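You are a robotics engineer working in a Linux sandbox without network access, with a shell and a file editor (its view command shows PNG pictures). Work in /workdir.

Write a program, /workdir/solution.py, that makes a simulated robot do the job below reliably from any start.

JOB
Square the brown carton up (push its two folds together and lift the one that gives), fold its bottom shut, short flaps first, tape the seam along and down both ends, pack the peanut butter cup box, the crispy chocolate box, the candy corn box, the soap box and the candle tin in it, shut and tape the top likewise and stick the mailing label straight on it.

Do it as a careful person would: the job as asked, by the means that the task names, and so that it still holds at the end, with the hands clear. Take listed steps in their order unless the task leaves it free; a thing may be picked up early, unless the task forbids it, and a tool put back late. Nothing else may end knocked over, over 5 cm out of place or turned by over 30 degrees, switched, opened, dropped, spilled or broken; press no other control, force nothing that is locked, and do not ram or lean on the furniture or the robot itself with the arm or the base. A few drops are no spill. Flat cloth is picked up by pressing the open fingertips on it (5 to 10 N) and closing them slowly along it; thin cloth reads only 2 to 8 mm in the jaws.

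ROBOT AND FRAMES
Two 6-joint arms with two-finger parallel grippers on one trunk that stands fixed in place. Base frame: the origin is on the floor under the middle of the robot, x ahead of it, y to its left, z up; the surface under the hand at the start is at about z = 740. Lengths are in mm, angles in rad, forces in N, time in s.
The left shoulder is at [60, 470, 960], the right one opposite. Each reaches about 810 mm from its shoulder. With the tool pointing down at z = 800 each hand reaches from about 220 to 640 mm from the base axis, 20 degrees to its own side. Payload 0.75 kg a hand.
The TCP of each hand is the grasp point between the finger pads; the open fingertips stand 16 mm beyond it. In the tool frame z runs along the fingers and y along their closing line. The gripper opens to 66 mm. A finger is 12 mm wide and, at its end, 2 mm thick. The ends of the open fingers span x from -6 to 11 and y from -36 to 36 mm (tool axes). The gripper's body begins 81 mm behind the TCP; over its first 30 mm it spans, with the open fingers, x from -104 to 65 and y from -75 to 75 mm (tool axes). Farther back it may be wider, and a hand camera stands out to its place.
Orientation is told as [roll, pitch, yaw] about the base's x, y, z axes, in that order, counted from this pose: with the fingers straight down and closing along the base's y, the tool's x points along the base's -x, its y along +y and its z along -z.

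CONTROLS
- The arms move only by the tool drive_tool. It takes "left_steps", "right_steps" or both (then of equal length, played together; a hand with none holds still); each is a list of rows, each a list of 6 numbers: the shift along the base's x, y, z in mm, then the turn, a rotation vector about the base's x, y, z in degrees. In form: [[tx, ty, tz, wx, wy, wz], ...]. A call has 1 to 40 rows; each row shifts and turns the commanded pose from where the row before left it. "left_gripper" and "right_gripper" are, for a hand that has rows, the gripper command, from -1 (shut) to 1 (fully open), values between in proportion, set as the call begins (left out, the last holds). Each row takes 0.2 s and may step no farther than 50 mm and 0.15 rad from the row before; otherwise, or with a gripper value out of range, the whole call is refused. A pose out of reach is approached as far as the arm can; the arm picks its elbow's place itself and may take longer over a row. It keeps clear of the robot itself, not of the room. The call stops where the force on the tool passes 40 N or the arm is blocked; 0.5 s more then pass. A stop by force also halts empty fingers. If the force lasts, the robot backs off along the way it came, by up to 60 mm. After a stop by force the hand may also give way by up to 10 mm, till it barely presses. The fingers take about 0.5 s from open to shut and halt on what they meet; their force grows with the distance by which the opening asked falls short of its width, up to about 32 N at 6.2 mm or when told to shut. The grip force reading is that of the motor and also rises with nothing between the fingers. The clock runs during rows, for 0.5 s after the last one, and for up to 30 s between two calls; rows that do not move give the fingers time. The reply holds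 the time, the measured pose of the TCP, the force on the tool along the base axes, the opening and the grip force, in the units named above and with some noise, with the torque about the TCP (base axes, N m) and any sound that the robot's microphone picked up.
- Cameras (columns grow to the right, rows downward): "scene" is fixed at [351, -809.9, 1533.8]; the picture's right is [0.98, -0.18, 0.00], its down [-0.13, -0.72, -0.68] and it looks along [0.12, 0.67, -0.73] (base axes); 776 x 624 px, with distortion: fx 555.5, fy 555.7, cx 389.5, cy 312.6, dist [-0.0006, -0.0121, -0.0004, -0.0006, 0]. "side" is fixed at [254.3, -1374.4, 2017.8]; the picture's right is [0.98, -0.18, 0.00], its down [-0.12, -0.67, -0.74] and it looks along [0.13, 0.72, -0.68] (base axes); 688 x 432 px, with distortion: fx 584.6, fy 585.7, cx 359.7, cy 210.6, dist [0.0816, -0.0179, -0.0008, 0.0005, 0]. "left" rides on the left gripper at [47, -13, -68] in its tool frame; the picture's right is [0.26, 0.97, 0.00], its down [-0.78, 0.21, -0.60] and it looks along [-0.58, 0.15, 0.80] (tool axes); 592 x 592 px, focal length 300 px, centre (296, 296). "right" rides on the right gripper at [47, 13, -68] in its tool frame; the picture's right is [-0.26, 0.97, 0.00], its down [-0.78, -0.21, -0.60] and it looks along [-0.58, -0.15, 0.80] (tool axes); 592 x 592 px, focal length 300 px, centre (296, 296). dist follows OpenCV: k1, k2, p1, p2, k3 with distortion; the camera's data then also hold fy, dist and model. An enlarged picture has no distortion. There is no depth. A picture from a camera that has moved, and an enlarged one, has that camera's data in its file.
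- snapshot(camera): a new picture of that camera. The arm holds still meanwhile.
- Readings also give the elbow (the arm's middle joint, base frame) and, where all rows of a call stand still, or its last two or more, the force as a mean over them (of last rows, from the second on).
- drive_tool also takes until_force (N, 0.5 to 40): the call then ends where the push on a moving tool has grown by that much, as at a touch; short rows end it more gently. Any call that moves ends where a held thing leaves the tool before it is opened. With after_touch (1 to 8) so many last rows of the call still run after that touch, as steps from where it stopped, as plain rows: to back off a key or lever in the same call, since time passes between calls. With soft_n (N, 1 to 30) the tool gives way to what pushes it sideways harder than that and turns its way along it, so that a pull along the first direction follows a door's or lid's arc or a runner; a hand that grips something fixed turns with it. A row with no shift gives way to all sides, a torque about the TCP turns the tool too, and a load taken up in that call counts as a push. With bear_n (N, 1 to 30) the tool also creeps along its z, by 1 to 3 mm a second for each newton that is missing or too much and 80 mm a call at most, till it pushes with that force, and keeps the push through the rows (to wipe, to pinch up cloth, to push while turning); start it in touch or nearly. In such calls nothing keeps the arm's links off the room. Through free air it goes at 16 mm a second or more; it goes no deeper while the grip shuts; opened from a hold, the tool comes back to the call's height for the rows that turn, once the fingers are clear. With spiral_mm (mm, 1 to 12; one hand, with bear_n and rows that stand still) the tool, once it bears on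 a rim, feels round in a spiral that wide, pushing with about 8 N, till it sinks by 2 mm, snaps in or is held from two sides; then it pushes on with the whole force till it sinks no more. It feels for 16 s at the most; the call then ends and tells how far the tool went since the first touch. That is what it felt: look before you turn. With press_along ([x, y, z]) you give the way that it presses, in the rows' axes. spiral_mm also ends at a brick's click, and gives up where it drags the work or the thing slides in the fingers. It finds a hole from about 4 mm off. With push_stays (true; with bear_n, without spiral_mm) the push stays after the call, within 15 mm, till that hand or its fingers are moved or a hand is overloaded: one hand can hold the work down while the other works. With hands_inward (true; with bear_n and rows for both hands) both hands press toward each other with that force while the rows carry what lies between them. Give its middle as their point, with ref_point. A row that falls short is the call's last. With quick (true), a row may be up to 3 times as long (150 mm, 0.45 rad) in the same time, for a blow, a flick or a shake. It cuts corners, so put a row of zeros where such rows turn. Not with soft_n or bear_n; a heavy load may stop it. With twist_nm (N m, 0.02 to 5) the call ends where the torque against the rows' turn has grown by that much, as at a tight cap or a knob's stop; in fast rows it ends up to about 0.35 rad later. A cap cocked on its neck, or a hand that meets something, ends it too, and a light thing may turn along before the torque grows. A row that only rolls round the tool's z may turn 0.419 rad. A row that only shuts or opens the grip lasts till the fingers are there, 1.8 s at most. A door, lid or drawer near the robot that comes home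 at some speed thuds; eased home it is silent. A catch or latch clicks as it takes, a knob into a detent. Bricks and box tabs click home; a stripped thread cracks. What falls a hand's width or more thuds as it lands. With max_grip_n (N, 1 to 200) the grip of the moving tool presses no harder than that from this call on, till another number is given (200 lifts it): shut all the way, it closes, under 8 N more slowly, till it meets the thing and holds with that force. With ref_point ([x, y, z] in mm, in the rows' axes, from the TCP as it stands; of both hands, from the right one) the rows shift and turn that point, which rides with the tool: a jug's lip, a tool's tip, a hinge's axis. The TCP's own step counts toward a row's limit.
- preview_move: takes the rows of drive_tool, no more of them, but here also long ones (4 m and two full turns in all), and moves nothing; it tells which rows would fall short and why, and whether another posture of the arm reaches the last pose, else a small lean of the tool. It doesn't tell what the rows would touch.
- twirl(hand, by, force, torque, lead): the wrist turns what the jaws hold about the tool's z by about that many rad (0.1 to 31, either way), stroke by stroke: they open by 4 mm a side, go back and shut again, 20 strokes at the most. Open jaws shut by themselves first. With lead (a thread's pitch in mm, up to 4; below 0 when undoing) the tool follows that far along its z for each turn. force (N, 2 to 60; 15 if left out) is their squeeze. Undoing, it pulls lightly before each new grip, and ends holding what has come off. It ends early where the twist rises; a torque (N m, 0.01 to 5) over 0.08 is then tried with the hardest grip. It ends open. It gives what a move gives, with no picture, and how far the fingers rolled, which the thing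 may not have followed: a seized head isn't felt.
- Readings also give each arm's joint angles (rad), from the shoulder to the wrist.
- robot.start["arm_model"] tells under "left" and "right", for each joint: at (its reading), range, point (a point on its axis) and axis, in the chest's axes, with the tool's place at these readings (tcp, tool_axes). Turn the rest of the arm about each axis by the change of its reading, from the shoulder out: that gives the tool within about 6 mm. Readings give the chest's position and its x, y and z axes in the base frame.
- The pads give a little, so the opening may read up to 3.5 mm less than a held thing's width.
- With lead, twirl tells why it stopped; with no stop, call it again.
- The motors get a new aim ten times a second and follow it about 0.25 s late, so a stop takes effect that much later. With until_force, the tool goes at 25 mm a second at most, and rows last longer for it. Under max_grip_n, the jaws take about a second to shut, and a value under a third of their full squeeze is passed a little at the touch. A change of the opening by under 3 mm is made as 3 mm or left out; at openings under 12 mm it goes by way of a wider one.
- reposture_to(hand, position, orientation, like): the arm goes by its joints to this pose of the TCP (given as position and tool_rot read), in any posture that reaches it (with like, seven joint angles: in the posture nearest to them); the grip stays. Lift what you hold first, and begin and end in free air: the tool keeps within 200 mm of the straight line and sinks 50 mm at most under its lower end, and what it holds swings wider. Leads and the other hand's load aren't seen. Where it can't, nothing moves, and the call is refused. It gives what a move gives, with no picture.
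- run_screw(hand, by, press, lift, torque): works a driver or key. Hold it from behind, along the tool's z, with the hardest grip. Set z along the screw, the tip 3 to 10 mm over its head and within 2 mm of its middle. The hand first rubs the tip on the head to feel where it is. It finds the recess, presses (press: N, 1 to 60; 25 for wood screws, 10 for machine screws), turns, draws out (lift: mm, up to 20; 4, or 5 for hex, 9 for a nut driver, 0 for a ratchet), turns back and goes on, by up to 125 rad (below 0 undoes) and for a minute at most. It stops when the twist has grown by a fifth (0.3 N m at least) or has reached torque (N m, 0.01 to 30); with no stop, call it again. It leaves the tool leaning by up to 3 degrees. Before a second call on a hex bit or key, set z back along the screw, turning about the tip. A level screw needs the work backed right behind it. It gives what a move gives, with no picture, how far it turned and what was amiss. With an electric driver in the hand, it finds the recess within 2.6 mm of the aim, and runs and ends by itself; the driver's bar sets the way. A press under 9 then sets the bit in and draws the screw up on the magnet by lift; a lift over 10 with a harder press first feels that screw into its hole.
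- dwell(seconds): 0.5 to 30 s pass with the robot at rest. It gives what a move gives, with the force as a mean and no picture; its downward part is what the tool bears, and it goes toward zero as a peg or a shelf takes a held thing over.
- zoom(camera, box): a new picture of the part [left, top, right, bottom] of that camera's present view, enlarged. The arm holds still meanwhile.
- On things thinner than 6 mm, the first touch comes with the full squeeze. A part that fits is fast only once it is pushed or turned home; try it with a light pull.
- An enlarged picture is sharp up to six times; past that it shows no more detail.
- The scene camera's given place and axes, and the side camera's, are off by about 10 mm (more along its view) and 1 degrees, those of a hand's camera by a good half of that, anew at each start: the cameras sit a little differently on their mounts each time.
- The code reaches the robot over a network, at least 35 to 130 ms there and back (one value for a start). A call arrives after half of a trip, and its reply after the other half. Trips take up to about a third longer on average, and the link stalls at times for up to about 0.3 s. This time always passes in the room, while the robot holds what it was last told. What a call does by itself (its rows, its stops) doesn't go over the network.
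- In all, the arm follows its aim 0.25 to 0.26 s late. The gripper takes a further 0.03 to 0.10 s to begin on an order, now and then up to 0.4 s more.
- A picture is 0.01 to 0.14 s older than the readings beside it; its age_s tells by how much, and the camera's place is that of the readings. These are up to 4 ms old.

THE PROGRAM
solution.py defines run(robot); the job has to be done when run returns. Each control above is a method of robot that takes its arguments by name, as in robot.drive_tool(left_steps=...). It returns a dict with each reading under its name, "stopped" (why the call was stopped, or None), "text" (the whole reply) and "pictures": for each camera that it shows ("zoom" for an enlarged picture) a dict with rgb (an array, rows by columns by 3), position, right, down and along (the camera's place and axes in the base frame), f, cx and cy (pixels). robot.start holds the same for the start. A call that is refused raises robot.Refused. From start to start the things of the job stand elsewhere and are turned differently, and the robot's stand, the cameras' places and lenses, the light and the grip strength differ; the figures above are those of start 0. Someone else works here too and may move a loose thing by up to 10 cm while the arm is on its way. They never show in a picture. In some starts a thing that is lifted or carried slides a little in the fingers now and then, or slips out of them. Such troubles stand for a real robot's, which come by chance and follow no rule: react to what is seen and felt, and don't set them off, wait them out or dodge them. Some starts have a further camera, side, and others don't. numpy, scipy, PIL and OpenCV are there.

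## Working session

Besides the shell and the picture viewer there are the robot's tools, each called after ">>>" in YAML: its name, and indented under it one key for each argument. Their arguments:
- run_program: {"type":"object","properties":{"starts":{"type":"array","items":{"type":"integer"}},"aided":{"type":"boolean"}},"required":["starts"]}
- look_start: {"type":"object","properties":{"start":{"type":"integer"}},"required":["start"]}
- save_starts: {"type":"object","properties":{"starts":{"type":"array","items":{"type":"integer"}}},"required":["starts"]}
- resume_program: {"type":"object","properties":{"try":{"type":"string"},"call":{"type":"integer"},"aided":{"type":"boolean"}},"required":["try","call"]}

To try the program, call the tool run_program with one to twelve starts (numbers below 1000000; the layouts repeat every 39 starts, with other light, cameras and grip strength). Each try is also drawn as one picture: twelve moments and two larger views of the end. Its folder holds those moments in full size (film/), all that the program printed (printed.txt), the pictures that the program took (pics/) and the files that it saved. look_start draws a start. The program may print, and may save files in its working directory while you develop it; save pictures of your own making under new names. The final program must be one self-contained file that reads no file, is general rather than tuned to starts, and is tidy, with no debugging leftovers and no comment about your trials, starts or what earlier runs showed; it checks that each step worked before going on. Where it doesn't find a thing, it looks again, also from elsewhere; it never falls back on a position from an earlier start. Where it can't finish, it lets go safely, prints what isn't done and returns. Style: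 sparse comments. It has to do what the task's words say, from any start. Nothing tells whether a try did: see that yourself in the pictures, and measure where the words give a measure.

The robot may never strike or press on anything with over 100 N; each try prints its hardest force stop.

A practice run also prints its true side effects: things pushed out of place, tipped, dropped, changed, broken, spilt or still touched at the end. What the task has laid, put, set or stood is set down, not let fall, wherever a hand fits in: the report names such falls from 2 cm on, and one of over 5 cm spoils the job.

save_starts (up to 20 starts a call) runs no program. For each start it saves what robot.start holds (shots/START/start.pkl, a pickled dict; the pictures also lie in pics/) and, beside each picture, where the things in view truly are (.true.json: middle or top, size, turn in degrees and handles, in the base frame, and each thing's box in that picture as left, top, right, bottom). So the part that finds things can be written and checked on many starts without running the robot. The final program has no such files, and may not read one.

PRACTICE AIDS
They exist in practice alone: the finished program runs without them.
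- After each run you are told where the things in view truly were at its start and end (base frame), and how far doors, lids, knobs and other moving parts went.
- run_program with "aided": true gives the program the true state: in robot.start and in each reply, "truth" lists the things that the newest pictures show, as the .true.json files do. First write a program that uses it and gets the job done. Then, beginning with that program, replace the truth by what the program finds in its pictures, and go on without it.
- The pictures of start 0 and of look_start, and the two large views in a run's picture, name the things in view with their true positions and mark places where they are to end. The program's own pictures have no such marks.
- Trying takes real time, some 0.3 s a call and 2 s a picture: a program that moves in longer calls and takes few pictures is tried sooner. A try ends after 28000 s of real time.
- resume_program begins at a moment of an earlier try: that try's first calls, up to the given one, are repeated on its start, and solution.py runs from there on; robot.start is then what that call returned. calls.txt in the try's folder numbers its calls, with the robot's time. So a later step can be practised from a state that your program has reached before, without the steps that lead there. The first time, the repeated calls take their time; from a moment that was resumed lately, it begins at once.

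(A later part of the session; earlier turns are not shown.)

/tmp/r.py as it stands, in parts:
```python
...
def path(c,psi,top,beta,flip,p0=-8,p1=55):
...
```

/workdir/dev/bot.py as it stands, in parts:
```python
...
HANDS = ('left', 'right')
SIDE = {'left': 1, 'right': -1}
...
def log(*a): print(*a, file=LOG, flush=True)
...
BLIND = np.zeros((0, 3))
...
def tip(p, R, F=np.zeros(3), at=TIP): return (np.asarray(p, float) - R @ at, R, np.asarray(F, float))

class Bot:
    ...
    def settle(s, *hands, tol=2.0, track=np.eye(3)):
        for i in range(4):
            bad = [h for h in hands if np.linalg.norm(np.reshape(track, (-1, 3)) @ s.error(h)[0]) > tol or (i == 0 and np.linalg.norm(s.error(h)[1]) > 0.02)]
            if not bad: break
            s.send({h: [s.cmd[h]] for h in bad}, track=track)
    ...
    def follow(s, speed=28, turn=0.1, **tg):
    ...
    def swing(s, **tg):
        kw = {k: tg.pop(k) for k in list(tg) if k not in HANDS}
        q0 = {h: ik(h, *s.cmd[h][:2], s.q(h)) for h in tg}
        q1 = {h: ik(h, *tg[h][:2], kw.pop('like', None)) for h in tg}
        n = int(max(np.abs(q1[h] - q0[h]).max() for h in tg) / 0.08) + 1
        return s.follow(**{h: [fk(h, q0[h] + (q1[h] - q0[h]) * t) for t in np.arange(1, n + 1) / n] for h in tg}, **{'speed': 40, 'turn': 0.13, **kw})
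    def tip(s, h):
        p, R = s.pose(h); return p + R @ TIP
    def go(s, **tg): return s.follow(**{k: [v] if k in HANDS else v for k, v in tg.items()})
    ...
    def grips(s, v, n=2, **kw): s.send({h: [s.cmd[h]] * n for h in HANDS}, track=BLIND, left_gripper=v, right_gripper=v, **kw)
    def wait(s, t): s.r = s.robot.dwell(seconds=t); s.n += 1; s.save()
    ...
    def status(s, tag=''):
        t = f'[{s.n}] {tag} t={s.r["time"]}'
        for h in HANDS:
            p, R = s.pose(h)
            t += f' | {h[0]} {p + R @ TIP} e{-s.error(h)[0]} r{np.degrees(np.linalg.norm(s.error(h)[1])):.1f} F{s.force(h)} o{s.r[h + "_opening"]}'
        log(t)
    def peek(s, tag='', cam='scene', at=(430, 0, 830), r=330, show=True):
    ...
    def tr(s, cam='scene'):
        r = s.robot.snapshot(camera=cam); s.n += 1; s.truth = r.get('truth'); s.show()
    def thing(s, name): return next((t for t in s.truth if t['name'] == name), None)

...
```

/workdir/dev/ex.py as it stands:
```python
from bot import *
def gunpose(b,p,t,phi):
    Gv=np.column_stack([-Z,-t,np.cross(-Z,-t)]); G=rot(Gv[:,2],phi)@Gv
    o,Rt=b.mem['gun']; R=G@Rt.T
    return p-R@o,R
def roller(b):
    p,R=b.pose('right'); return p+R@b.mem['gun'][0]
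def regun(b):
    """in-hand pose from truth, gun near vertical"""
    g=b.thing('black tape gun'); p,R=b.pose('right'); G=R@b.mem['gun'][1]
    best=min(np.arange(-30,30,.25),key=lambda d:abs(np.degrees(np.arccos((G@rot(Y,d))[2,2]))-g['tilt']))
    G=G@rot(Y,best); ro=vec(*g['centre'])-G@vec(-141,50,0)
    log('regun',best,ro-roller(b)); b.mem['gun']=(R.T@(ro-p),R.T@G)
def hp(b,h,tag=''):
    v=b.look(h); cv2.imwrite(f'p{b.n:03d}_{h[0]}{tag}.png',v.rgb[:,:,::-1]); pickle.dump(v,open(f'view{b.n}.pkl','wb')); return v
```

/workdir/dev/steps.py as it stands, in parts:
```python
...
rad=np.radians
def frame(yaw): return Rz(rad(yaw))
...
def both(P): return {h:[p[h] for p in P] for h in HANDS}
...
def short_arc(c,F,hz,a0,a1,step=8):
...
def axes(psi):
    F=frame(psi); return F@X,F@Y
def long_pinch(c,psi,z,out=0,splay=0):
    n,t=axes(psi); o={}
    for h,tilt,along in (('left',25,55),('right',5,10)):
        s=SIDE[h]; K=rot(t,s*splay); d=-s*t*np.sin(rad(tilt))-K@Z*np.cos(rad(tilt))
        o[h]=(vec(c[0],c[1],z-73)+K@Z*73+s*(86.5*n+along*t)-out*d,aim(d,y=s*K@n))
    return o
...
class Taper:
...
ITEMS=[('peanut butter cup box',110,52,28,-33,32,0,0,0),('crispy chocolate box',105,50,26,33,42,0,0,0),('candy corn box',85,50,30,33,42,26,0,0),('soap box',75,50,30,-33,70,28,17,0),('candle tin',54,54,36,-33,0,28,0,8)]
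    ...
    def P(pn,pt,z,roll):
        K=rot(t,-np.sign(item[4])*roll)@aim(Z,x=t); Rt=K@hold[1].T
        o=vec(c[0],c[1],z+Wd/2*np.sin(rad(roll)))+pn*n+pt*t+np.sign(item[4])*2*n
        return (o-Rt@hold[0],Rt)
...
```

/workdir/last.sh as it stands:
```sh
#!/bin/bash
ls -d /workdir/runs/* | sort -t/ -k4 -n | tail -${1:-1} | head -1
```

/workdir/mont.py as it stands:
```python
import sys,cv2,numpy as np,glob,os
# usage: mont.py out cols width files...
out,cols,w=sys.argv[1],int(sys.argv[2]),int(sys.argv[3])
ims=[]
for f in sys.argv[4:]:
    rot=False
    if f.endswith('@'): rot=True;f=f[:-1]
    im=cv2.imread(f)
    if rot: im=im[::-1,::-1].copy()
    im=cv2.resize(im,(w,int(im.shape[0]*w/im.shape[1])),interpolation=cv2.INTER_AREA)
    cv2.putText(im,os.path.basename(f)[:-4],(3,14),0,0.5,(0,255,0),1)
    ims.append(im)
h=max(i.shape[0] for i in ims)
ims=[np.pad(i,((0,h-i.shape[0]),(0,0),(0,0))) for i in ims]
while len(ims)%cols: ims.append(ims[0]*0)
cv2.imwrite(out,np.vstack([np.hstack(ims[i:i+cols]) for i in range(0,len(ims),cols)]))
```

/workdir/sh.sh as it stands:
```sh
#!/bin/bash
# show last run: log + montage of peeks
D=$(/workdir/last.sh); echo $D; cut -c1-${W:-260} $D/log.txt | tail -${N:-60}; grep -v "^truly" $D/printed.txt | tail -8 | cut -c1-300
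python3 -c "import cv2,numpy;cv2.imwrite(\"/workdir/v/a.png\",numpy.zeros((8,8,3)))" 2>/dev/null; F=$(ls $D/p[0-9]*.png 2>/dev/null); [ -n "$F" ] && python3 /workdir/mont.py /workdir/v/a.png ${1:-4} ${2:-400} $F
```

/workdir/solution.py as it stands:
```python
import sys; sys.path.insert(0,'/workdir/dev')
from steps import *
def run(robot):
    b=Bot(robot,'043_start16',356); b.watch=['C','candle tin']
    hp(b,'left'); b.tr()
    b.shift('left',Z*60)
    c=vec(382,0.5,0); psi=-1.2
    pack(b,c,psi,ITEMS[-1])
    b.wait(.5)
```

>>> resume_program:
  try: "043_start16"
  call: 356
  aided: true

```text
start 16: the program ran to its end; ended at 719 s after 28 calls; force stops 0; side effects: none; picture: runs/044_start16/film.png
truly, at the start (base frame, mm): brown carton middle [439.0, 75.0, 742.0], turned -90.0 degrees; peanut butter cup box middle [611.0, 437.0, 760.0], turned -6.0 degrees; brown carton inside top [394.0, 75.0, 828.0], turned -90.0 degrees; crispy chocolate box middle [601.0, 345.0, 759.0], turned -4.0 degrees; candy corn box middle [477.0, 452.0, 761.0], turned -9.0 degrees; soap box middle [472.0, 359.0, 761.0], turned -6.0 degrees; candle tin middle [384.0, 408.0, 764.0], turned -96.0 degrees; mailing label middle [464.0, -469.0, 821.0], turned -90.0 degrees; brown carton back bottom flap middle [345.0, -95.0, 752.0], turned to 0.0 degrees (shut 90.0, open 0.0); brown carton front bottom flap middle [345.0, 75.0, 742.0], turned to 0.0 degrees (shut 90.0, open 0.0); brown carton left bottom flap middle [349.0, 110.0, 749.0], turned to 0.0 degrees (shut 90.0, open 0.0); brown carton back wall middle [439.0, -95.0, 752.0], turned to 178.0 degrees (shut 90.0, open 0.0); brown carton right bottom flap middle [349.0, -130.0, 745.0], turned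 to -0.0 degrees (shut 90.0, open 0.0); brown carton left wall middle [439.0, 110.0, 749.0], turned to 2.0 degrees (shut 90.0, open 0.0); brown carton right wall middle [439.0, -130.0, 745.0], turned to 2.0 degrees (shut 90.0, open 0.0); brown carton back top flap middle [533.0, -95.0, 752.0], turned to 0.0 degrees (shut 90.0, open 0.0)
truly, at the end (base frame, mm): brown carton middle [295.0, 0.0, 792.0], turned 89.0 degrees; peanut butter cup box middle [342.0, 30.0, 761.0], turned -88.0 degrees; crispy chocolate box middle [417.0, 38.0, 760.0], turned -92.0 degrees; candy corn box middle [423.0, 40.0, 788.0], turned -90.0 degrees; soap box middle [352.0, 66.0, 792.0], turned -93.0 degrees; candle tin middle [352.0, -2.0, 791.0], turned -156.0 degrees; mailing label middle [464.0, -469.0, 821.0], turned -90.0 degrees; brown carton right top flap middle [384.0, 121.0, 882.0], turned to 1.3 degrees (shut 90.0, open 0.0); brown carton left top flap middle [379.0, -121.0, 882.0], turned to -0.0 degrees (shut 90.0, open 0.0); brown carton right wall middle [385.0, 122.0, 792.0], turned to 87.7 degrees (shut 90.0, open 0.0); brown carton back top flap middle [469.0, 2.0, 886.0], turned to -0.8 degrees (shut 90.0, open 0.0); brown carton left wall middle [379.0, -121.0, 792.0], turned to 87.7 degrees (shut 90.0, open 0.0); black tape gun middle [458.0, -330.0, 775.0], turned -1.0 degrees; brown carton front top flap middle [294.0, 0.0, 886.0], turned to -1.2 degrees (shut 90.0, open 0.0); brown carton right bottom flap middle [385.0, 79.0, 746.0], turned to 89.9 degrees (shut 90.0, open 0.0); treat board middle [512.0, 403.0, 743.0], turned -96.0 degrees
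truly, parts that move: brown carton back bottom flap turns from 90 (shut) to 0 (open) degrees: 0 at the start, 0 to 0 on the way, 0 at the end; brown carton front bottom flap turns from 90 (shut) to 0 (open) degrees: 0 at the start, 0 to 90.3 on the way, 90.2 at the end; brown carton left bottom flap turns from 90 (shut) to 0 (open) degrees: 0 at the start, 0 to 96.6 on the way, 96.6 at the end; brown carton back wall turns from 90 (shut) to 0 (open) degrees: 178 at the start, 92.3 to 178 on the way, 92.3 at the end; brown carton right bottom flap turns from 90 (shut) to 0 (open) degrees: -0 at the start, -0 to 96.2 on the way, 89.9 at the end; brown carton left wall turns from 90 (shut) to 0 (open) degrees: 2 at the start, 2 to 87.7 on the way, 87.7 at the end; brown carton right wall turns from 90 (shut) to 0 (open) degrees: 2 at the start, 2 to 87.7 on the way, 87.7 at the end; brown carton back top flap turns from 90 (shut) to 0 (open) degrees: 0 at the start, -0.9 to 0 on the way, -0.8 at the end
```

```bash
cd /workdir; W=200 ./sh.sh 3 400; ls $(./last.sh)/st | sort -n | tail -1
```

```text
/workdir/runs/044_start16
[356] resumed t=686.7 | l [383.9 408.3 766.4] e[-0.1  0.3  0.4] r0.3 F[1.5 0.7 1.7] o65.5 | r [ 321.5 -282.4  993.2] e[-4.5 -2.4  9.2] r2.1 F[-0.9 -0.7 -0.4] o52.8
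      C [295.0, 0.0, 792.0] y89.0 t90, candle tin [449.0, 382.0, 764.0] y-94.0 t0, front T=-1, left T=-0, left wall=88, right B=90, right T=1, right wall=88
      C [295.0, 0.0, 792.0] y89.0 t90, candle tin [449.0, 382.0, 764.0] y-94.0 t0, front T=-1, left B=97, left T=-0, left wall=88, right T=1, right wall=88
[363] at t=692.5 | l [448.2 381.6 766.1] e[-0.8 -0.4  0.1] r0.2 F[ 0.1 -0.5  1.3] o65.5 | r [ 321.5 -282.4  993.2] e[-4.5 -2.4  9.2] r2.1 F[-0.7  0.  -0.5] o52.8
[364] shut t=693.7 | l [447.8 382.1 765.6] e[-1.2  0.1 -0.4] r0.3 F[-3.   0.6 -0.4] o52.5 | r [ 321.5 -282.4  993.2] e[-4.5 -2.4  9.2] r2.1 F[ 0.3 -0.4 -0.1] o52.8
[370] over t=702.9 | l [354.5  42.4 972. ] e[ 0.5 -0.7 -0.4] r0.3 F[ 6.5 -6.8 -0.2] o52.5 | r [ 321.5 -282.4  993.2] e[-4.5 -2.4  9.2] r2.1 F[-0.4 -0.1  0.5] o52.8
[371] in t=704.9 | l [350.1   3.9 846.7] e[-3.1  2.8  3.8] r0.5 F[-5.3  5.1 -0.4] o52.5 | r [ 321.5 -282.4  993.2] e[-4.5 -2.4  9.2] r2.1 F[ 0.1 -0.6  0.5] o52.8
[375] down t=709.5 | l [354.6   0.8 799. ] e[ 1.4 -0.3 -2.8] r0.6 F[ 5.8 -8.4 -0.4] o52.5 | r [ 321.5 -282.4  993.2] e[-4.5 -2.4  9.2] r2.1 F[ 0.8 -0.3  0.7] o52.8
      C [295.0, 0.0, 792.0] y89.0 t90, back T=-1, back wall=92, candle tin [353.0, 0.0, 798.0] y-154.0 t18, front B=90, front T=-1, left B=97, left T=-0, left wall=88, right B=90, right wall=88
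    ([353.0, 0.0, 798.0], -154.0, 18)
[380] out t=715.1 | l [358.   40.  968.2] e[ 3.9 -3.   0.8] r0.3 F[ 0.5 -0.6 -2.4] o62.5 | r [ 321.5 -282.4  993.2] e[-4.5 -2.4  9.2] r2.1 F[ 0.  -0.6 -0.3] o52.8
      C [295.0, 0.0, 792.0] y89.0 t90, back T=-1, candle tin [352.0, -2.0, 791.0] y-156.0 t3, front T=-1, left T=-0, left wall=88, right B=90, right T=1, right wall=88
    peanut butter cup box [-40.6  28.7 761. ] -88.0 3
    crispy chocolate box [ 34.2  38.2 760. ] -92.0 0
    candy corn box [ 40.2  40.3 788. ] -90.0 0
    soap box [-31.4  64.9 792. ] -93.0 3
    candle tin [-29.9  -3.1 791. ] -156.0 3
384
```

View /workdir/v/a.png

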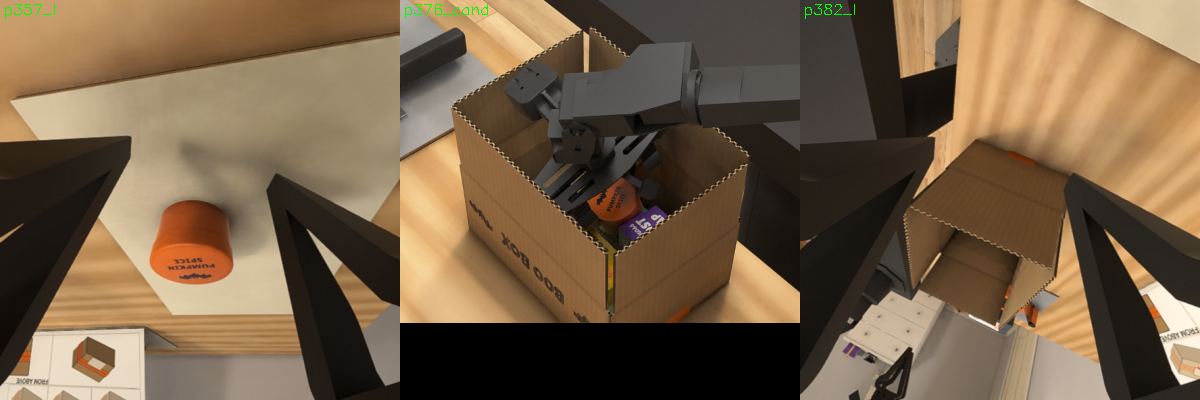

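```bash
cd /workdir
for r in 029 032 033 035 036; do echo "## $r"; tail -n +4 runs/${r}_start16/solution.py; done; cut -c1-200 runs/033_start16/log.txt | grep -A1 "^\[" | grep -v "^--" | cut -c1-10,95-210 | head -0; grep "roller t" runs/033_start16/log.txt runs/035_start16/log.txt | cut -d: -f2 | cut -c1-150
```

```text
## 029
    b=Bot(robot,'028_start16',139); b.watch=['black tape gun','C']
    c=vec(406,-9,0); psi=64; n,t=axes(psi)
    ro=vec(599,-376,775)
    Rg=rot(Y,-31)@R0
    g=ro+vec(-186,33,-3)
    RL=aim(-t*0.5-Z*0.866,y=n)
    b.go(**{h:(b.cmd[h][0]+Z*60+SIDE[h]*n*30,b.cmd[h][1]) for h in HANDS})
    b.swing(right=(g-Rg[:,2]*130,Rg),left=tip(c+60*t+1030*Z,RL)); b.status()
    b.go(right=(g-Rg[:,2]*60,Rg),left=tip(c+60*t+985*Z,RL)); b.settle(*HANDS); b.status()
    b.go(left=tip(c+60*t+929*Z,RL,-5*Z),speed=6,track=[n,t]); b.status('straddle'); b.peek('straddle',at=(400,0,900),r=250)
    b.go(right=(g,Rg),speed=12); b.settle('right'); b.status('down')
    b.grip('right',-1,5); b.status('grip')
    p,R=b.pose('right'); b.mem['gun']=(R.T@(ro-p),R.T); b.mem['loadright']=(4.1,R.T@vec(60,15,0))
    b.shift('right',vec(0,0,120),speed=10); b.status('lift')
    A=c-123.5*t
    b.go(right=gunpose(b,A-70*t+875*Z,t,0),speed=15,turn=0.07); b.settle('right'); b.status('vert'); b.peek('vert',at=(520,-100,950),r=280)
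    regun(b); b.mem['pointright']=b.mem['gun'][0]
    b.go(right=gunpose(b,A-35*t+870*Z,t,0),speed=8); b.settle('right'); b.status('near'); log(roller(b)); b.peek('near',at=(520,-100,950),r=280)
## 032
    b=Bot(robot,'029_start16',146); b.watch=['black tape gun','C']
    T=Taper(b,(406,-9),64); G,st,n,t,c=T.G,T.st,T.n,T.t,T.c
    ro=vec(599,-376,775)
    Rg=rot(Y,-38)@R0@Rz(np.pi)
    g=ro+vec(-184,33,-9)
    log(b.q('right').round(2).tolist())
    b.go(right=(vec(400,-343,920),R0))
    b.joints(right=[ik('right',g+Z*110,Rg)]); b.status('flipped'); log(b.q('right').round(2).tolist())
    b.go(right=(g+Z*45,Rg),speed=10); b.settle('right'); b.status('pre'); hp(b,'right')
    b.go(right=(g,Rg),speed=8); b.settle('right'); b.status('down');  log(b.q('right').round(2).tolist())
    b.grip('right',-1,5); b.status('grip'); hp(b,'right'); b.peek('grip',at=(420,-340,820),r=200)
    p,R=b.pose('right'); b.mem['gun']=(R.T@(ro-p),R.T); b.mem['loadright']=(4.1,R.T@vec(60,15,0))
    b.shift('right',vec(0,0,140),speed=10); b.status('lift'); hp(b,'right'); b.peek('lift',at=(450,-340,900),r=200)
    q=ik('right',*G(-200,890,5)[:2])
    b.joints(right=[q],turn=.07); b.settle('right'); st('vert',r=280); log(b.q('right').round(2).tolist(),q.round(2).tolist()); hp(b,'right')
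    regun(b); b.mem['pointright']=b.mem['gun'][0]; log(b.mem['gun'][1].round(3).tolist(),b.mem['gun'][0])
    b.go(right=G(-155,870,2),speed=8); b.settle('right'); st('near',r=200); hp(b,'left')
## 033
    b=Bot(robot,'032_start16',169); b.watch=['black tape gun','C']
    T=Taper(b,(406,-9),64); G,st,n,t,c,roll=T.G,T.st,T.n,T.t,T.c,T.roll
    b.mem['way']=(-155,870,2,0,0)
    roll((-136,866,2,2,0),track=[n,Z]); st('press',cam='side')
    roll((-136,925,5,2,0),track=[n,Z]); st('up',cam='side')
    roll((-133,946,10,1,0),(-112,946,14,2,0),(-105,941.5,15,2.5,2),(-80,941.5,18,2.5,4),(-20,941.5,25,2.5,4)); st('top',r=200,cam='side'); hp(b,'left')
    RL=aim(-n*np.sin(.7)-Z*np.cos(.7),y=-t)
    b.go(left=(b.cmd['left'][0]+Z*30+t*30,b.cmd['left'][1]))
    b.go(left=tip(c+68*n+60*t+960*Z,RL)); b.go(left=tip(c+68*n+945*Z,RL)); b.settle('left')
    b.go(left=tip(c+68*n+929*Z,RL,-5*Z),speed=6,track=[n,t]); st('held',r=200)
    roll((100,941.5,45,2.5,4)); st('top2',r=200)
    roll((123,941.5,45,2.5,2),(137,937,45,1,1)); st('corner',r=200)
    roll((137,915,45,-2,1),(136,866,46,-2,1)); st('down',r=200); b.peek('down',at=roller(b),r=150,cam='side')
## 035
    b=Bot(robot,'033_start16',186); b.watch=['black tape gun','C']
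    T=Taper(b,(400,-9),64); G,st,n,t,c,roll=T.G,T.st,T.n,T.t,T.c,T.roll
    b.mem['way']=(132,937,45,0,0)
    roll((150,940,43,0,0),track=[n,Z,t]); st('out',r=150,cam='side')
    roll((147,915,45,0,0),track=[n,Z,t]); st('round',r=150,cam='side')
    roll((136,912,45,-1.5,0),track=[n,Z]); st('press',r=150,cam='side')
    roll((136,866,46,-1.5,0),track=[n,Z]); st('down',r=150,cam='side')
    roll((136,866,35,-1.5,0),track=[n,Z]); st('35',r=150,cam='side')
    roll((139,866,25,-1.5,0),track=[n,Z]); st('25',r=150,cam='side')
    roll((170,866,25,0,0),track=[n,Z]); st('off',r=150,cam='side')
    roll((170,970,10,0,0),speed=15,track=[n,Z]); st('away',r=250,cam='side')
    b.go(left=(b.cmd['left'][0]+Z*60+n*50,b.cmd['left'][1])); b.peek('end',at=c+850*Z,r=200); b.peek('end',at=c+850*Z,r=200,cam='side')
## 036
    b=Bot(robot,'035_start16',203); b.watch=['black tape gun','C']
    T=Taper(b,(401,-7),64); G,st,n,t,c,roll=T.G,T.st,T.n,T.t,T.c,T.roll
    b.go(left=(vec(380,260,1020),R0))
    ro=vec(599,-376,775)
    Rg=rot(Y,-41)@R0@Rz(np.pi)
    g=ro+vec(-184,33,-9)
    b.go(right=G(-60,970,10)[:2],speed=20)
    b.joints(right=[ik('right',g+Z*200,Rg)],turn=.07); b.mem.pop('pointright'); b.status('over')
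    b.go(right=(g+Z*50,Rg),speed=15); b.settle('right'); b.status('low'); b.tr()
    b.mem['loadright']=None
    b.go(right=(g+Z*1,Rg),speed=5,track=BLIND); b.status('down'); b.peek('down',at=(420,-340,820),r=200)
    b.grip('right',1,3); b.go(right=(g+Z*110,Rg),speed=15); b.tr()
    Rd=aim(vec(0.25,0,-1),x=vec(-1,0,0))
    b.joints(right=[ik('right',vec(420,-330,960),R0)])
    b.swing(right=eye('right',vec(540,-230,980),c-123*t+860*Z),left=eye('left',vec(290,190,980),c+123*t+860*Z)); hp(b,'right'); hp(b,'left')
   roller t,n,z [-136.3    2.2  863.7] phi 1.2 via truth [-137.3    1.8  864. ] Ft -9.5 ([368.0, -87.0, 876.0], -26.0, 90) [90, 90]
   roller t,n,z [-129.4    2.7  934.4] phi 4.1 via truth [-130.6    1.8  934.8] Ft 1.2 ([368.0, -87.0, 876.0], -26.0, 90) [90, 90]
   roller t,n,z [-11.9  -1.5 940.9] phi 21.5 via truth [-13.3  -1.8 941.5] Ft -7.1 ([367.0, -88.0, 877.0], -26.0, 90) [90, 90]
   roller t,n,z [ 25.8   1.3 941.2] phi 20.4 via truth [ 25.    0.8 940.5] Ft 0.1 ([362.0, -87.0, 876.0], -26.0, 90) [90, 90]
   roller t,n,z [119.3 -11.2 935.9] phi 44.6 via truth [118.7 -11.4 937.5] Ft -3.3 ([362.0, -87.0, 876.0], -26.0, 90) [90, 90]
   roller t,n,z [136.2   5.5 938.9] phi 46.5 via truth [135.7   4.5 938.7] Ft -3.8 ([362.0, -87.0, 876.0], -26.0, 90) [90, 90]
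   roller t,n,z [ 83.6  12.8 923.9] phi 58.4 via truth [ 82.2  11.8 928.6] Ft 1.6 ([362.0, -87.0, 876.0], -26.0, 90) [90, 90]
   roller t,n,z [126.9   3.9 958.2] phi 48.3 via truth [127.6   3.2 957.8] Ft -4.0 ([362.0, -87.0, 876.0], -26.0, 90) [90, 90]
   roller t,n,z [142.9   4.2 921.6] phi 46.7 via truth [141.5   3.5 921.9] Ft 0.9 ([362.0, -87.0, 876.0], -26.0, 90) [90, 90]
   roller t,n,z [133.3   3.4 915.6] phi 46.9 via truth [132.9   2.3 914.1] Ft 8.8 ([362.0, -87.0, 876.0], -26.0, 90) [90, 90]
   roller t,n,z [132.1   1.  872.8] phi 47.5 via truth [132.9  -0.5 872.9] Ft 3.5 ([362.0, -87.0, 876.0], -26.0, 90) [90, 90]
   roller t,n,z [137.  -0. 863.] phi 37.1 via truth [137.4  -1.9 862.4] Ft 8.8 ([362.0, -87.0, 876.0], -26.0, 90) [90, 90]
   roller t,n,z [147.4  -0.1 867.8] phi 26.4 via truth [147.7  -1.9 866.5] Ft 8.3 ([362.0, -87.0, 876.0], -26.0, 90) [90, 90]
   roller t,n,z [168.2  -7.4 857.9] phi 25.7 via truth [169.1  -9.5 856.3] Ft -2.2 ([362.0, -87.0, 876.0], -26.0, 90) [90, 90]
   roller t,n,z [175.1  -3.7 961.6] phi 8.9 via truth [175.8  -5.4 961. ] Ft -1.9 ([362.0, -87.0, 876.0], -26.0, 90) [90, 90]
```

```bash
cd /workdir; cat > solution.py <<'EOF'
import sys; sys.path.insert(0,'/workdir/dev')
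from steps import *
def run(robot):
    b=Bot(robot,'044_start16',384)
    c=vec(382,0.5,0); psi=-1.2; F=frame(psi); n,t=axes(psi); hz=839
    A=short_arc(c,F,hz,0,8)
    b.swing(**{h:(A[h][0][0]+SIDE[h]*t*25+Z*70,A[h][0][1]) for h in HANDS},left_gripper=-.3,right_gripper=-.3)
    b.go(**{h:(A[h][0][0]+SIDE[h]*t*18,A[h][0][1]) for h in HANDS}); b.settle(*HANDS); b.status('pre')
    b.follow(**short_arc(c,F,hz,0,45),track=[n]); b.status('45'); b.tr()
    b.follow(**short_arc(c,F,hz,45,102),track=[n]); b.status('102'); b.tr()
    b.follow(right=short_arc(c,F,hz,102,150)['right'],track=[n]); b.status('150'); b.tr()
    b.wait(10); b.peek('150',at=(400,0,850),r=250)
    b.follow(right=short_arc(c,F,hz,150,102)['right'],track=BLIND); b.follow(**short_arc(c,F,hz,102,60),track=BLIND)
    b.go(**{h:(b.cmd[h][0]+Z*75+SIDE[h]*t*40,b.cmd[h][1]) for h in HANDS}); b.tr()
    b.swing(**long_pinch(c,psi,916,out=55),left_gripper=0.3,right_gripper=0.3); b.settle(*HANDS); b.status('pre'); b.tr()
    b.go(**long_pinch(c,psi,916),speed=10); b.status('in'); b.grips(-1); b.status('shut'); b.tr()
    c1=vec(405,-15,0); p1=62
    b.go(**long_pinch(c,psi,930),track=BLIND); b.status('up'); b.tr()
    b.follow(**both([long_pinch(c+(c1-c)*f,psi+(p1-psi)*f,930) for f in np.linspace(0,1,9)[1:]]),speed=12,track=BLIND); b.status('yawed'); b.tr()
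    b.go(**long_pinch(c1,p1,917),track=BLIND); b.grips(.6); b.go(**long_pinch(c1,p1,917,out=50),track=BLIND)
    b.peek('yawed',at=(400,0,850),r=250); log([b.thing('brown carton'+k) and b.thing('brown carton'+k)['centre'] for k in ('',' back wall',' left wall',' right wall')]); b.wait(.5)
EOF
python3 dev/mock.py | cut -c1-200
```

```text
mock ok 44
```

>>> resume_program:
  try: "044_start16"
  call: 384
  aided: true

```text
start 16: the program ran to its end; ended at 770 s after 30 calls; force stops 0; side effects: none; picture: runs/045_start16/film.png
truly, at the start (base frame, mm): brown carton middle [439.0, 75.0, 742.0], turned -90.0 degrees; peanut butter cup box middle [611.0, 437.0, 760.0], turned -6.0 degrees; brown carton inside top [394.0, 75.0, 828.0], turned -90.0 degrees; crispy chocolate box middle [601.0, 345.0, 759.0], turned -4.0 degrees; candy corn box middle [477.0, 452.0, 761.0], turned -9.0 degrees; soap box middle [472.0, 359.0, 761.0], turned -6.0 degrees; candle tin middle [384.0, 408.0, 764.0], turned -96.0 degrees; mailing label middle [464.0, -469.0, 821.0], turned -90.0 degrees; brown carton back bottom flap middle [345.0, -95.0, 752.0], turned to 0.0 degrees (shut 90.0, open 0.0); brown carton front bottom flap middle [345.0, 75.0, 742.0], turned to 0.0 degrees (shut 90.0, open 0.0); brown carton left bottom flap middle [349.0, 110.0, 749.0], turned to 0.0 degrees (shut 90.0, open 0.0); brown carton back wall middle [439.0, -95.0, 752.0], turned to 178.0 degrees (shut 90.0, open 0.0); brown carton right bottom flap middle [349.0, -130.0, 745.0], turned to -0.0 degrees (shut 90.0, open 0.0); brown carton left wall middle [439.0, 110.0, 749.0], turned to 2.0 degrees (shut 90.0, open 0.0); brown carton right wall middle [439.0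, -130.0, 745.0], turned to 2.0 degrees (shut 90.0, open 0.0); brown carton back top flap middle [533.0, -95.0, 752.0], turned to 0.0 degrees (shut 90.0, open 0.0)
truly, at the end (base frame, mm): brown carton middle [360.0, -91.0, 792.0], turned 152.0 degrees; peanut butter cup box middle [354.0, -36.0, 761.0], turned -25.0 degrees; crispy chocolate box middle [381.0, 35.0, 760.0], turned -28.0 degrees; candy corn box middle [382.0, 41.0, 788.0], turned -27.0 degrees; soap box middle [327.0, -11.0, 792.0], turned -30.0 degrees; candle tin middle [387.0, -41.0, 791.0], turned -93.0 degrees; mailing label middle [464.0, -469.0, 821.0], turned -90.0 degrees; brown carton front top flap middle [360.0, -91.0, 886.0], turned to 0.7 degrees (shut 90.0, open 0.0); brown carton back top flap middle [436.0, 65.0, 886.0], turned to -0.0 degrees (shut 90.0, open 0.0); brown carton right top flap middle [324.0, 28.0, 861.0], turned to 60.2 degrees (shut 90.0, open 0.0); brown carton left top flap middle [467.0, -52.0, 839.0], turned to 90.3 degrees (shut 90.0, open 0.0); brown carton back wall middle [436.0, 65.0, 792.0], turned to 92.3 degrees (shut 90.0, open 0.0); brown carton right wall middle [291.0, 45.0, 792.0], turned to 87.7 degrees (shut 90.0, open 0.0); brown carton left wall middle [505.0, -71.0, 792.0], turned to 87.7 degrees (shut 90.0, open 0.0); brown carton front bottom flap middle [380.0, -53.0, 742.0], turned to 90.0 degrees (shut 90.0, open 0.0); brown carton right bottom flap middle [330.0, 25.0, 745.0], turned to 89.7 degrees (shut 90.0, open 0.0)
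truly, parts that move: brown carton back bottom flap turns from 90 (shut) to 0 (open) degrees: 0 at the start, 0 to 90 on the way, 89.9 at the end; brown carton front bottom flap turns from 90 (shut) to 0 (open) degrees: 0 at the start, 0 to 90.2 on the way, 90 at the end; brown carton left bottom flap turns from 90 (shut) to 0 (open) degrees: 0 at the start, 0 to 96.6 on the way, 96.4 at the end; brown carton back wall turns from 90 (shut) to 0 (open) degrees: 178 at the start, 92.3 to 178 on the way, 92.3 at the end; brown carton right bottom flap turns from 90 (shut) to 0 (open) degrees: -0 at the start, -0 to 89.9 on the way, 89.7 at the end; brown carton left wall turns from 90 (shut) to 0 (open) degrees: 2 at the start, 2 to 87.7 on the way, 87.7 at the end; brown carton right wall turns from 90 (shut) to 0 (open) degrees: 2 at the start, 2 to 87.7 on the way, 87.7 at the end; brown carton back top flap turns from 90 (shut) to 0 (open) degrees: 0 at the start, -0.8 to 0.7 on the way, -0 at the end
```

```bash
cd /workdir; W=220 ./sh.sh 3 450; ls $(./last.sh)/st | sort -n | tail -1
```

```text
/workdir/runs/045_start16
[384] resumed t=718.8 | l [397.  251.3 971.4] e[ 2.  -0.5  7. ] r0.9 F[ 5.6 -1.4  0. ] o62.5 | r [ 321.5 -282.4  993.2] e[-4.5 -2.4  9.2] r2.1 F[0.2 0.6 0.6] o52.8
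[386] pre t=726.6 | l [384.  146.1 893.6] e[-1.1  1.1 -0.4] r0.1 F[0.9 0.1 0.9] o23.5 | r [ 378.  -145.1  893.2] e[-0.9 -1.1 -0.8] r0.2 F[1.9 1.1 1.4] o22.8
[387] 45 t=728.4 | l [392.7  96.  879.7] e[ 8.9  9.4 -0.3] r1.8 F[-2.7  6.4  2. ] o23.5 | r [388.2 -95.6 880.2] e[  8.  -10.    0.2] r1.4 F[-1.8 -7.1  2.9] o22.5
      C [295.0, 0.0, 792.0] y89.0 t90, back T=-1, back wall=92, front B=90, front T=-1, left B=97, left T=33, left wall=88, right B=90, right T=37, right wall=88
[389] 102 t=731.0 | l [382.9  71.7 834.5] e[-0.5  4.5  4. ] r1.4 F[-0.5  3.1  4.5] o23.2 | r [384.3 -71.5 835.7] e[ 3.6 -5.4  5.2] r1.1 F[-1.6 -3.8  5.7] o22.8
      C [292.0, -1.0, 792.0] y89.0 t90, back T=-1, back wall=92, front B=90, front T=-1, left B=97, left T=100, left wall=88, right B=90, right T=101, right wall=88
[391] 150 t=733.2 | l [382.3  71.3 833.6] e[-1.1  4.1  3.1] r1.1 F[-0.9  3.3  4. ] o23.2 | r [367.2 -85.  795. ] e[-12.9   4.2   2.2] r1.3 F[-3.3 -0.8  2.2] o22.8
      C [292.0, -1.0, 792.0] y89.0 t90, back T=-1, back wall=92, front B=90, front T=-1, left B=97, left T=149, left wall=88, right B=90, right T=101, right wall=88
      C [292.0, -1.0, 792.0] y89.0 t90, back T=-1, back wall=92, front B=90, front T=-1, left B=96, left T=149, left wall=88, right B=90, right T=101, right wall=88
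      C [292.0, -1.0, 792.0] y89.0 t90, back T=-1, back wall=92, front B=90, front T=-1, left B=96, left T=90, left wall=88, right B=90, right T=60, right wall=88
[401] pre t=754.6 | l [469.4  73.  948.7] e[-0.6 -0.7 -1. ] r0.3 F[-4.6  2.8 -1. ] o42.5 | r [296.2 -14.6 953.3] e[ 1.1  0.5 -1.2] r0.4 F[3.9 7.  0.9] o42.8
      C [292.0, -1.0, 792.0] y89.0 t90, back T=-1, back wall=92, front B=90, front T=-1, left B=96, left T=90, left wall=88, right B=90, right T=60, right wall=88
[403] in t=756.6 | l [468.7  51.5 899.3] e[-0.9  1.  -0.5] r0.6 F[ 0.8 -0.8  0.9] o42.5 | r [294.5 -11.7 900.4] e[-0.7 -1.4  0.7] r0.4 F[1.2 2.  1.5] o42.8
[404] shut t=758.5 | l [467.5  49.2 899.6] e[-2.1 -1.3 -0.2] r0.5 F[-6.1  5.   0.3] o2.8 | r [293.  -10.9 900.1] e[-2.3 -0.7  0.4] r0.3 F[-2.7 -7.1  0.4] o2.5
      C [292.0, -1.0, 792.0] y89.0 t90, back T=-0, back wall=92, front B=90, front T=1, left B=96, left T=90, left wall=88, right B=90, right T=60, right wall=88
[406] up t=760.0 | l [467.4  50.6 906.3] e[-2.1  0.1 -7.5] r1.0 F[ 6.2 -5.9 -3.4] o2.8 | r [293.4 -12.2 908.5] e[-1.8 -1.9 -5.2] r1.2 F[ 0.2  0.2 -6. ] o2.5
      C [292.0, -3.0, 801.0] y89.0 t90, back B=90, back T=-0, back wall=92, front B=90, front T=-0, left B=96, left T=90, left wall=88, right B=90, right T=60, right wall=88
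[408] yawed t=764.0 | l [396.5  83.7 909.5] e[-3.3 -2.  -4.4] r1.8 F[ 3.4 -6.1 -3.9] o3.0 | r [372.8 -98.6 911.1] e[-2.7 -1.4 -2.7] r1.7 F[-4.1 -3.2 -4.3] o2.5
      C [357.0, -95.0, 804.0] y152.0 t91, back T=1, back wall=92, front B=90, front T=-0, left B=96, left T=90, left wall=88, right B=90, right T=60, right wall=88
      C [360.0, -91.0, 792.0] y152.0 t90, back B=90, back T=-0, back wall=92, front B=90, front T=1, left B=96, left T=90, left wall=88, right B=90, right T=60, right wall=88
[[360.0, -91.0, 792.0], [436.0, 65.0, 792.0], [505.0, -71.0, 792.0], [291.0, 45.0, 792.0]]
414
```

View /workdir/v/a.png

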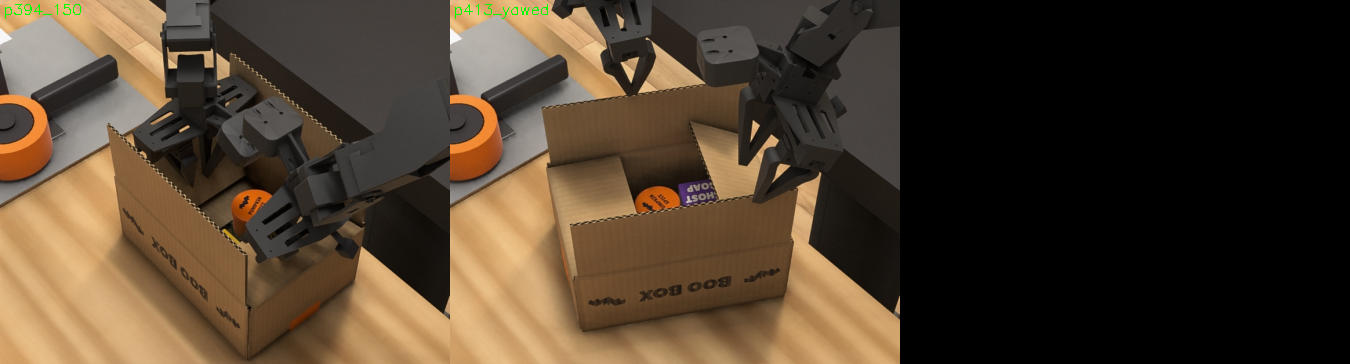

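```bash
cd /workdir
cat >> dev/steps.py <<'EOF'
def long_arc2(h,c,psi,hz,angles,press=0,along=25):
    n,t=axes(psi); s=SIDE[h]; P=[]
    for a in angles:
        A=rad(a); tau=rad(np.interp(a,[0,90],[50,40])); m=-s*n*np.cos(A)-Z*np.sin(A)
        p=vec(c[0],c[1],hz+55*np.cos(A))+s*n*(86.5-55*np.sin(A))-4*m+s*along*t
        P.append(tip(p,aim(-s*n*np.sin(tau)-Z*np.cos(tau),y=-s*t),m*(np.interp(a,[0,10,90],[0,1.5,3])+press)))
    return P
EOF
cat > solution.py <<'EOF'
import sys; sys.path.insert(0,'/workdir/dev')
from steps import *
def run(robot):
    b=Bot(robot,'045_start16',414); b.watch=['black tape gun','C']
    c=vec(398,-13,0); psi=61.7; n,t=axes(psi); hz=843
    RB=aim(-t*np.sin(rad(62))-Z*np.cos(rad(62)),x=-Z)
    def B(a,f=0,out=0):
        A=rad(a); m=-t*np.cos(A)-Z*np.sin(A)
        return tip(c+38*n+t*(121.5-48*np.sin(A))+Z*(839+48*np.cos(A))-m*(4+out),RB,m*f)
    R=long_arc2('right',c,psi,hz,[0])[0]
    b.go(**{h:(b.cmd[h][0]+Z*25+SIDE[h]*n*40,b.cmd[h][1]) for h in HANDS})
    b.swing(left=(B(55)[0]+t*110+Z*70,RB),right=(R[0]-n*30+Z*60,R[1]),left_gripper=-1,right_gripper=1)
    b.go(left=B(55,out=25),right=(R[0]-n*20,R[1])); b.settle(*HANDS); b.status('pre')
    b.follow(left=[B(55),B(70,1),B(85,2),B(97,2.5)],speed=8,track=[n]); b.status('B'); b.peek('B',at=(400,0,850),r=250)
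    b.follow(right=long_arc2('right',c,psi,hz,np.arange(0,46,7.5)),track=[t]); b.status('45'); b.tr()
    b.follow(right=long_arc2('right',c,psi,hz,np.arange(52,91,7.5))+long_arc2('right',c,psi,hz,[90],press=2),track=[t]); b.status('90'); b.peek('90',at=(400,0,850),r=250)
    L=long_arc2('left',c,psi,hz,[0])[0]
    b.follow(left=[B(80),(B(80)[0]+t*90+Z*30,RB),(B(80)[0]+t*90+Z*60+n*90,RB)],track=BLIND); b.status('away'); b.tr()
    b.swing(left=(L[0]+n*35+Z*20,L[1]),left_gripper=1); b.go(left=(L[0]+n*20,L[1])); b.settle('left')
    b.follow(left=long_arc2('left',c,psi,hz,np.arange(0,46,7.5)),track=[t]); b.status('45'); b.tr()
    b.follow(left=long_arc2('left',c,psi,hz,np.arange(52,91,7.5))+long_arc2('left',c,psi,hz,[90],press=2),track=[t]); b.status('90'); b.peek('90',at=(400,0,850),r=250)
    b.wait(10)
    b.follow(**{h:long_arc2(h,c,psi,hz,[80,70,60,50,40],press=-2) for h in HANDS},track=BLIND)
    b.go(**{h:(b.cmd[h][0]+Z*50+SIDE[h]*n*30,b.cmd[h][1]) for h in HANDS}); b.peek('free',at=(400,0,850),r=250); b.wait(.5)
EOF
python3 dev/mock.py | cut -c1-200
```

```text
mock ok 49
```

>>> resume_program:
  try: "045_start16"
  call: 414
  aided: true

```text
start 16: the program ran to its end; ended at 825 s after 27 calls; force stops 0; side effects: none; picture: runs/046_start16/film.png
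truly, at the start (base frame, mm): brown carton middle [439.0, 75.0, 742.0], turned -90.0 degrees; peanut butter cup box middle [611.0, 437.0, 760.0], turned -6.0 degrees; brown carton inside top [394.0, 75.0, 828.0], turned -90.0 degrees; crispy chocolate box middle [601.0, 345.0, 759.0], turned -4.0 degrees; candy corn box middle [477.0, 452.0, 761.0], turned -9.0 degrees; soap box middle [472.0, 359.0, 761.0], turned -6.0 degrees; candle tin middle [384.0, 408.0, 764.0], turned -96.0 degrees; mailing label middle [464.0, -469.0, 821.0], turned -90.0 degrees; brown carton back bottom flap middle [345.0, -95.0, 752.0], turned to 0.0 degrees (shut 90.0, open 0.0); brown carton front bottom flap middle [345.0, 75.0, 742.0], turned to 0.0 degrees (shut 90.0, open 0.0); brown carton left bottom flap middle [349.0, 110.0, 749.0], turned to 0.0 degrees (shut 90.0, open 0.0); brown carton back wall middle [439.0, -95.0, 752.0], turned to 178.0 degrees (shut 90.0, open 0.0); brown carton right bottom flap middle [349.0, -130.0, 745.0], turned to -0.0 degrees (shut 90.0, open 0.0); brown carton left wall middle [439.0, 110.0, 749.0], turned to 2.0 degrees (shut 90.0, open 0.0); brown carton right wall middle [439.0, -130.0, 745.0], turned to 2.0 degrees (shut 90.0, open 0.0); brown carton back top flap middle [533.0, -95.0, 752.0], turned to 0.0 degrees (shut 90.0, open 0.0)
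truly, at the end (base frame, mm): brown carton middle [398.0, -35.0, 792.0], turned 167.0 degrees; candy corn box middle [385.0, 97.0, 788.0], turned -13.0 degrees; soap box middle [346.0, 33.0, 792.0], turned -16.0 degrees; candle tin middle [412.0, 18.0, 791.0], turned -79.0 degrees; mailing label middle [464.0, -469.0, 821.0], turned -90.0 degrees; brown carton back top flap middle [427.0, 110.0, 878.0], turned to 36.0 degrees (shut 90.0, open 0.0); brown carton front top flap middle [398.0, -34.0, 886.0], turned to 1.4 degrees (shut 90.0, open 0.0); brown carton right top flap middle [339.0, 69.0, 841.0], turned to 88.0 degrees (shut 90.0, open 0.0); brown carton left top flap middle [492.0, 31.0, 839.0], turned to 90.1 degrees (shut 90.0, open 0.0); brown carton back wall middle [433.0, 135.0, 792.0], turned to 91.6 degrees (shut 90.0, open 0.0); brown carton right wall middle [297.0, 78.0, 792.0], turned to 88.4 degrees (shut 90.0, open 0.0); brown carton left wall middle [534.0, 22.0, 792.0], turned to 88.4 degrees (shut 90.0, open 0.0); brown carton back bottom flap middle [423.0, 93.0, 742.0], turned to 90.0 degrees (shut 90.0, open 0.0); brown carton front bottom flap middle [408.0, 7.0, 742.0], turned to 90.0 degrees (shut 90.0, open 0.0); brown carton right bottom flap middle [339.0, 69.0, 745.0], turned to 89.7 degrees (shut 90.0, open 0.0); black tape gun middle [458.0, -330.0, 775.0], turned -1.0 degrees
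truly, parts that move: brown carton back bottom flap turns from 90 (shut) to 0 (open) degrees: 0 at the start, 0 to 90 on the way, 90 at the end; brown carton front bottom flap turns from 90 (shut) to 0 (open) degrees: 0 at the start, 0 to 90.2 on the way, 90 at the end; brown carton left bottom flap turns from 90 (shut) to 0 (open) degrees: 0 at the start, 0 to 96.6 on the way, 95.9 at the end; brown carton back wall turns from 90 (shut) to 0 (open) degrees: 178 at the start, 91.6 to 178 on the way, 91.6 at the end; brown carton right bottom flap turns from 90 (shut) to 0 (open) degrees: -0 at the start, -0 to 89.9 on the way, 89.7 at the end; brown carton left wall turns from 90 (shut) to 0 (open) degrees: 2 at the start, 2 to 88.4 on the way, 88.4 at the end; brown carton right wall turns from 90 (shut) to 0 (open) degrees: 2 at the start, 2 to 88.4 on the way, 88.4 at the end; brown carton back top flap turns from 90 (shut) to 0 (open) degrees: 0 at the start, -0.8 to 67.6 on the way, 36 at the end
```

```bash
cd /workdir; W=220 ./sh.sh 4 420; ls $(./last.sh)/st | sort -n | tail -1
```

```text
/workdir/runs/046_start16
left joints allo
[433] 45 t=806.9 | l [375.6  14.8 889.4] e[-24.3 -28.5   4.7] r2.9 F[-0.9  0.2  7.5] o65.5 | r [404.2 -59.7 837. ] e[ -0.9  -7.1 -10. ] r1.4 F[-0.1 -2.8  3.8] o65.8
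      C [406.0, -45.0, 792.0] y170.0 t90, back B=90, back T=33, back wall=92, front B=90, front T=1, left B=96, left T=90, left wall=88, right B=90, right T=88, right wall=88
FAR 435 left (array([22.4, 26.9,  3.5]), array([-0. , -0. ,  0.1])) time: 809.3
left_position: [373.0, 4.7, 861.6]
left_tool_rot: [-0.023, -0.681, -2.108]
left_force: [-0.5, -3.8, 9.2]
left_ft_torque: [0.62, 0.33, 0.09]
left_opening: 65.8
left_grip_force: 0.0
left_joint angles: [0.756, 0.757, 0.0, 1.227, 0.749, 1.141, -1.681]
left_elbow: [241.0, 299.1, 1136.9]
right_position: [389.7, -60.1, 849.4]
right_tool_rot: [-0.012, -0.656, 1.124]
right_force: [-1.2, -1.8, 0.8]
right_ft_torque: [0.03, -0.11, -0.08]
right_opening: 66.0
right_grip_force: 0.1
right_joint angles: [0.831, 0.442, 0.0, 1.85, 0.674, 0.269, -0.892]
right_elbow: [183.0, -334.9, 1205.9]
left joints
[435] 90 t=809.3 | l [368.5  -0.3 843.5] e[-22.4 -26.9  -3.5] r4.1 F[-0.5 -3.8  9.2] o65.8 | r [398.  -55.5 835.6] e[ -7.1  -2.9 -11.4] r2.0 F[-1.2 -1.8  0.8] o66.0
      C [398.0, -35.0, 792.0] y167.0 t90, back B=90, back T=67, back wall=92, front B=90, front T=1, left B=96, left T=90, left wall=88, right B=90, right T=90, right wall=88
FAR 438 left (array([17. , 29.9,  5.1]), array([-0. , -0. ,  0.1])) time: 822.3
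left_position: [390.4, 23.2, 900.6]
left_tool_rot: [-0.021, -0.81, -2.105]
left_force: [5.1, -5.1, 0.4]
left_ft_torque: [0.16, -0.12, 0.13]
left_opening: 66.0
left_grip_force: 0.1
left_joint angles: [0.672, 0.716, 0.0, 1.229, 0.864, 1.241, -1.758]
left_elbow: [249.0, 320.3, 1147.9]
right_position: [382.1, -76.4, 898.0]
right_tool_rot: [-0.021, -0.78, 1.114]
right_force: [2.8, 2.6, -2.1]
right_ft_torque: [-0.01, 0.07, 0.15]
right_opening: 66.0
right_grip_force: 0.2
right_joint angles: [0.81, 0.283, 0.0, 1.979, 1.019, 0.225, -1.227]
right_elbow: [157.0, -367.9, 1230.8]
left joints al
FAR 439 left (array([10.4, 26.5,  6.4]), array([-0. , -0. ,  0.1])) time: 823.6
left_position: [410.7, 53.2, 949.0]
left_tool_rot: [-0.018, -0.805, -2.103]
left_force: [0.4, -0.2, -3.6]
left_ft_torque: [-0.07, -0.04, 0.06]
left_opening: 66.0
left_grip_force: 0.2
left_joint angles: [0.604, 0.646, 0.0, 1.183, 0.827, 1.358, -1.71]
left_elbow: [247.9, 341.0, 1164.0]
right_position: [366.1, -102.6, 950.3]
right_tool_rot: [-0.014, -0.78, 1.103]
right_force: [3.1, 3.7, -2.0]
right_ft_torque: [0.07, -0.1, -0.07]
right_opening: 66.0
right_grip_force: 0.1
right_joint angles: [0.791, 0.098, 0.0, 2.039, 0.698, 0.319, -0.899]
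right_elbow: [122.0, -407.0, 1253.0]
left joint
      C [398.0, -35.0, 792.0] y167.0 t90, back B=90, back T=36, back wall=92, front B=90, front T=1, left B=96, left T=90, left wall=88, right B=90, right T=88, right wall=88
441
```

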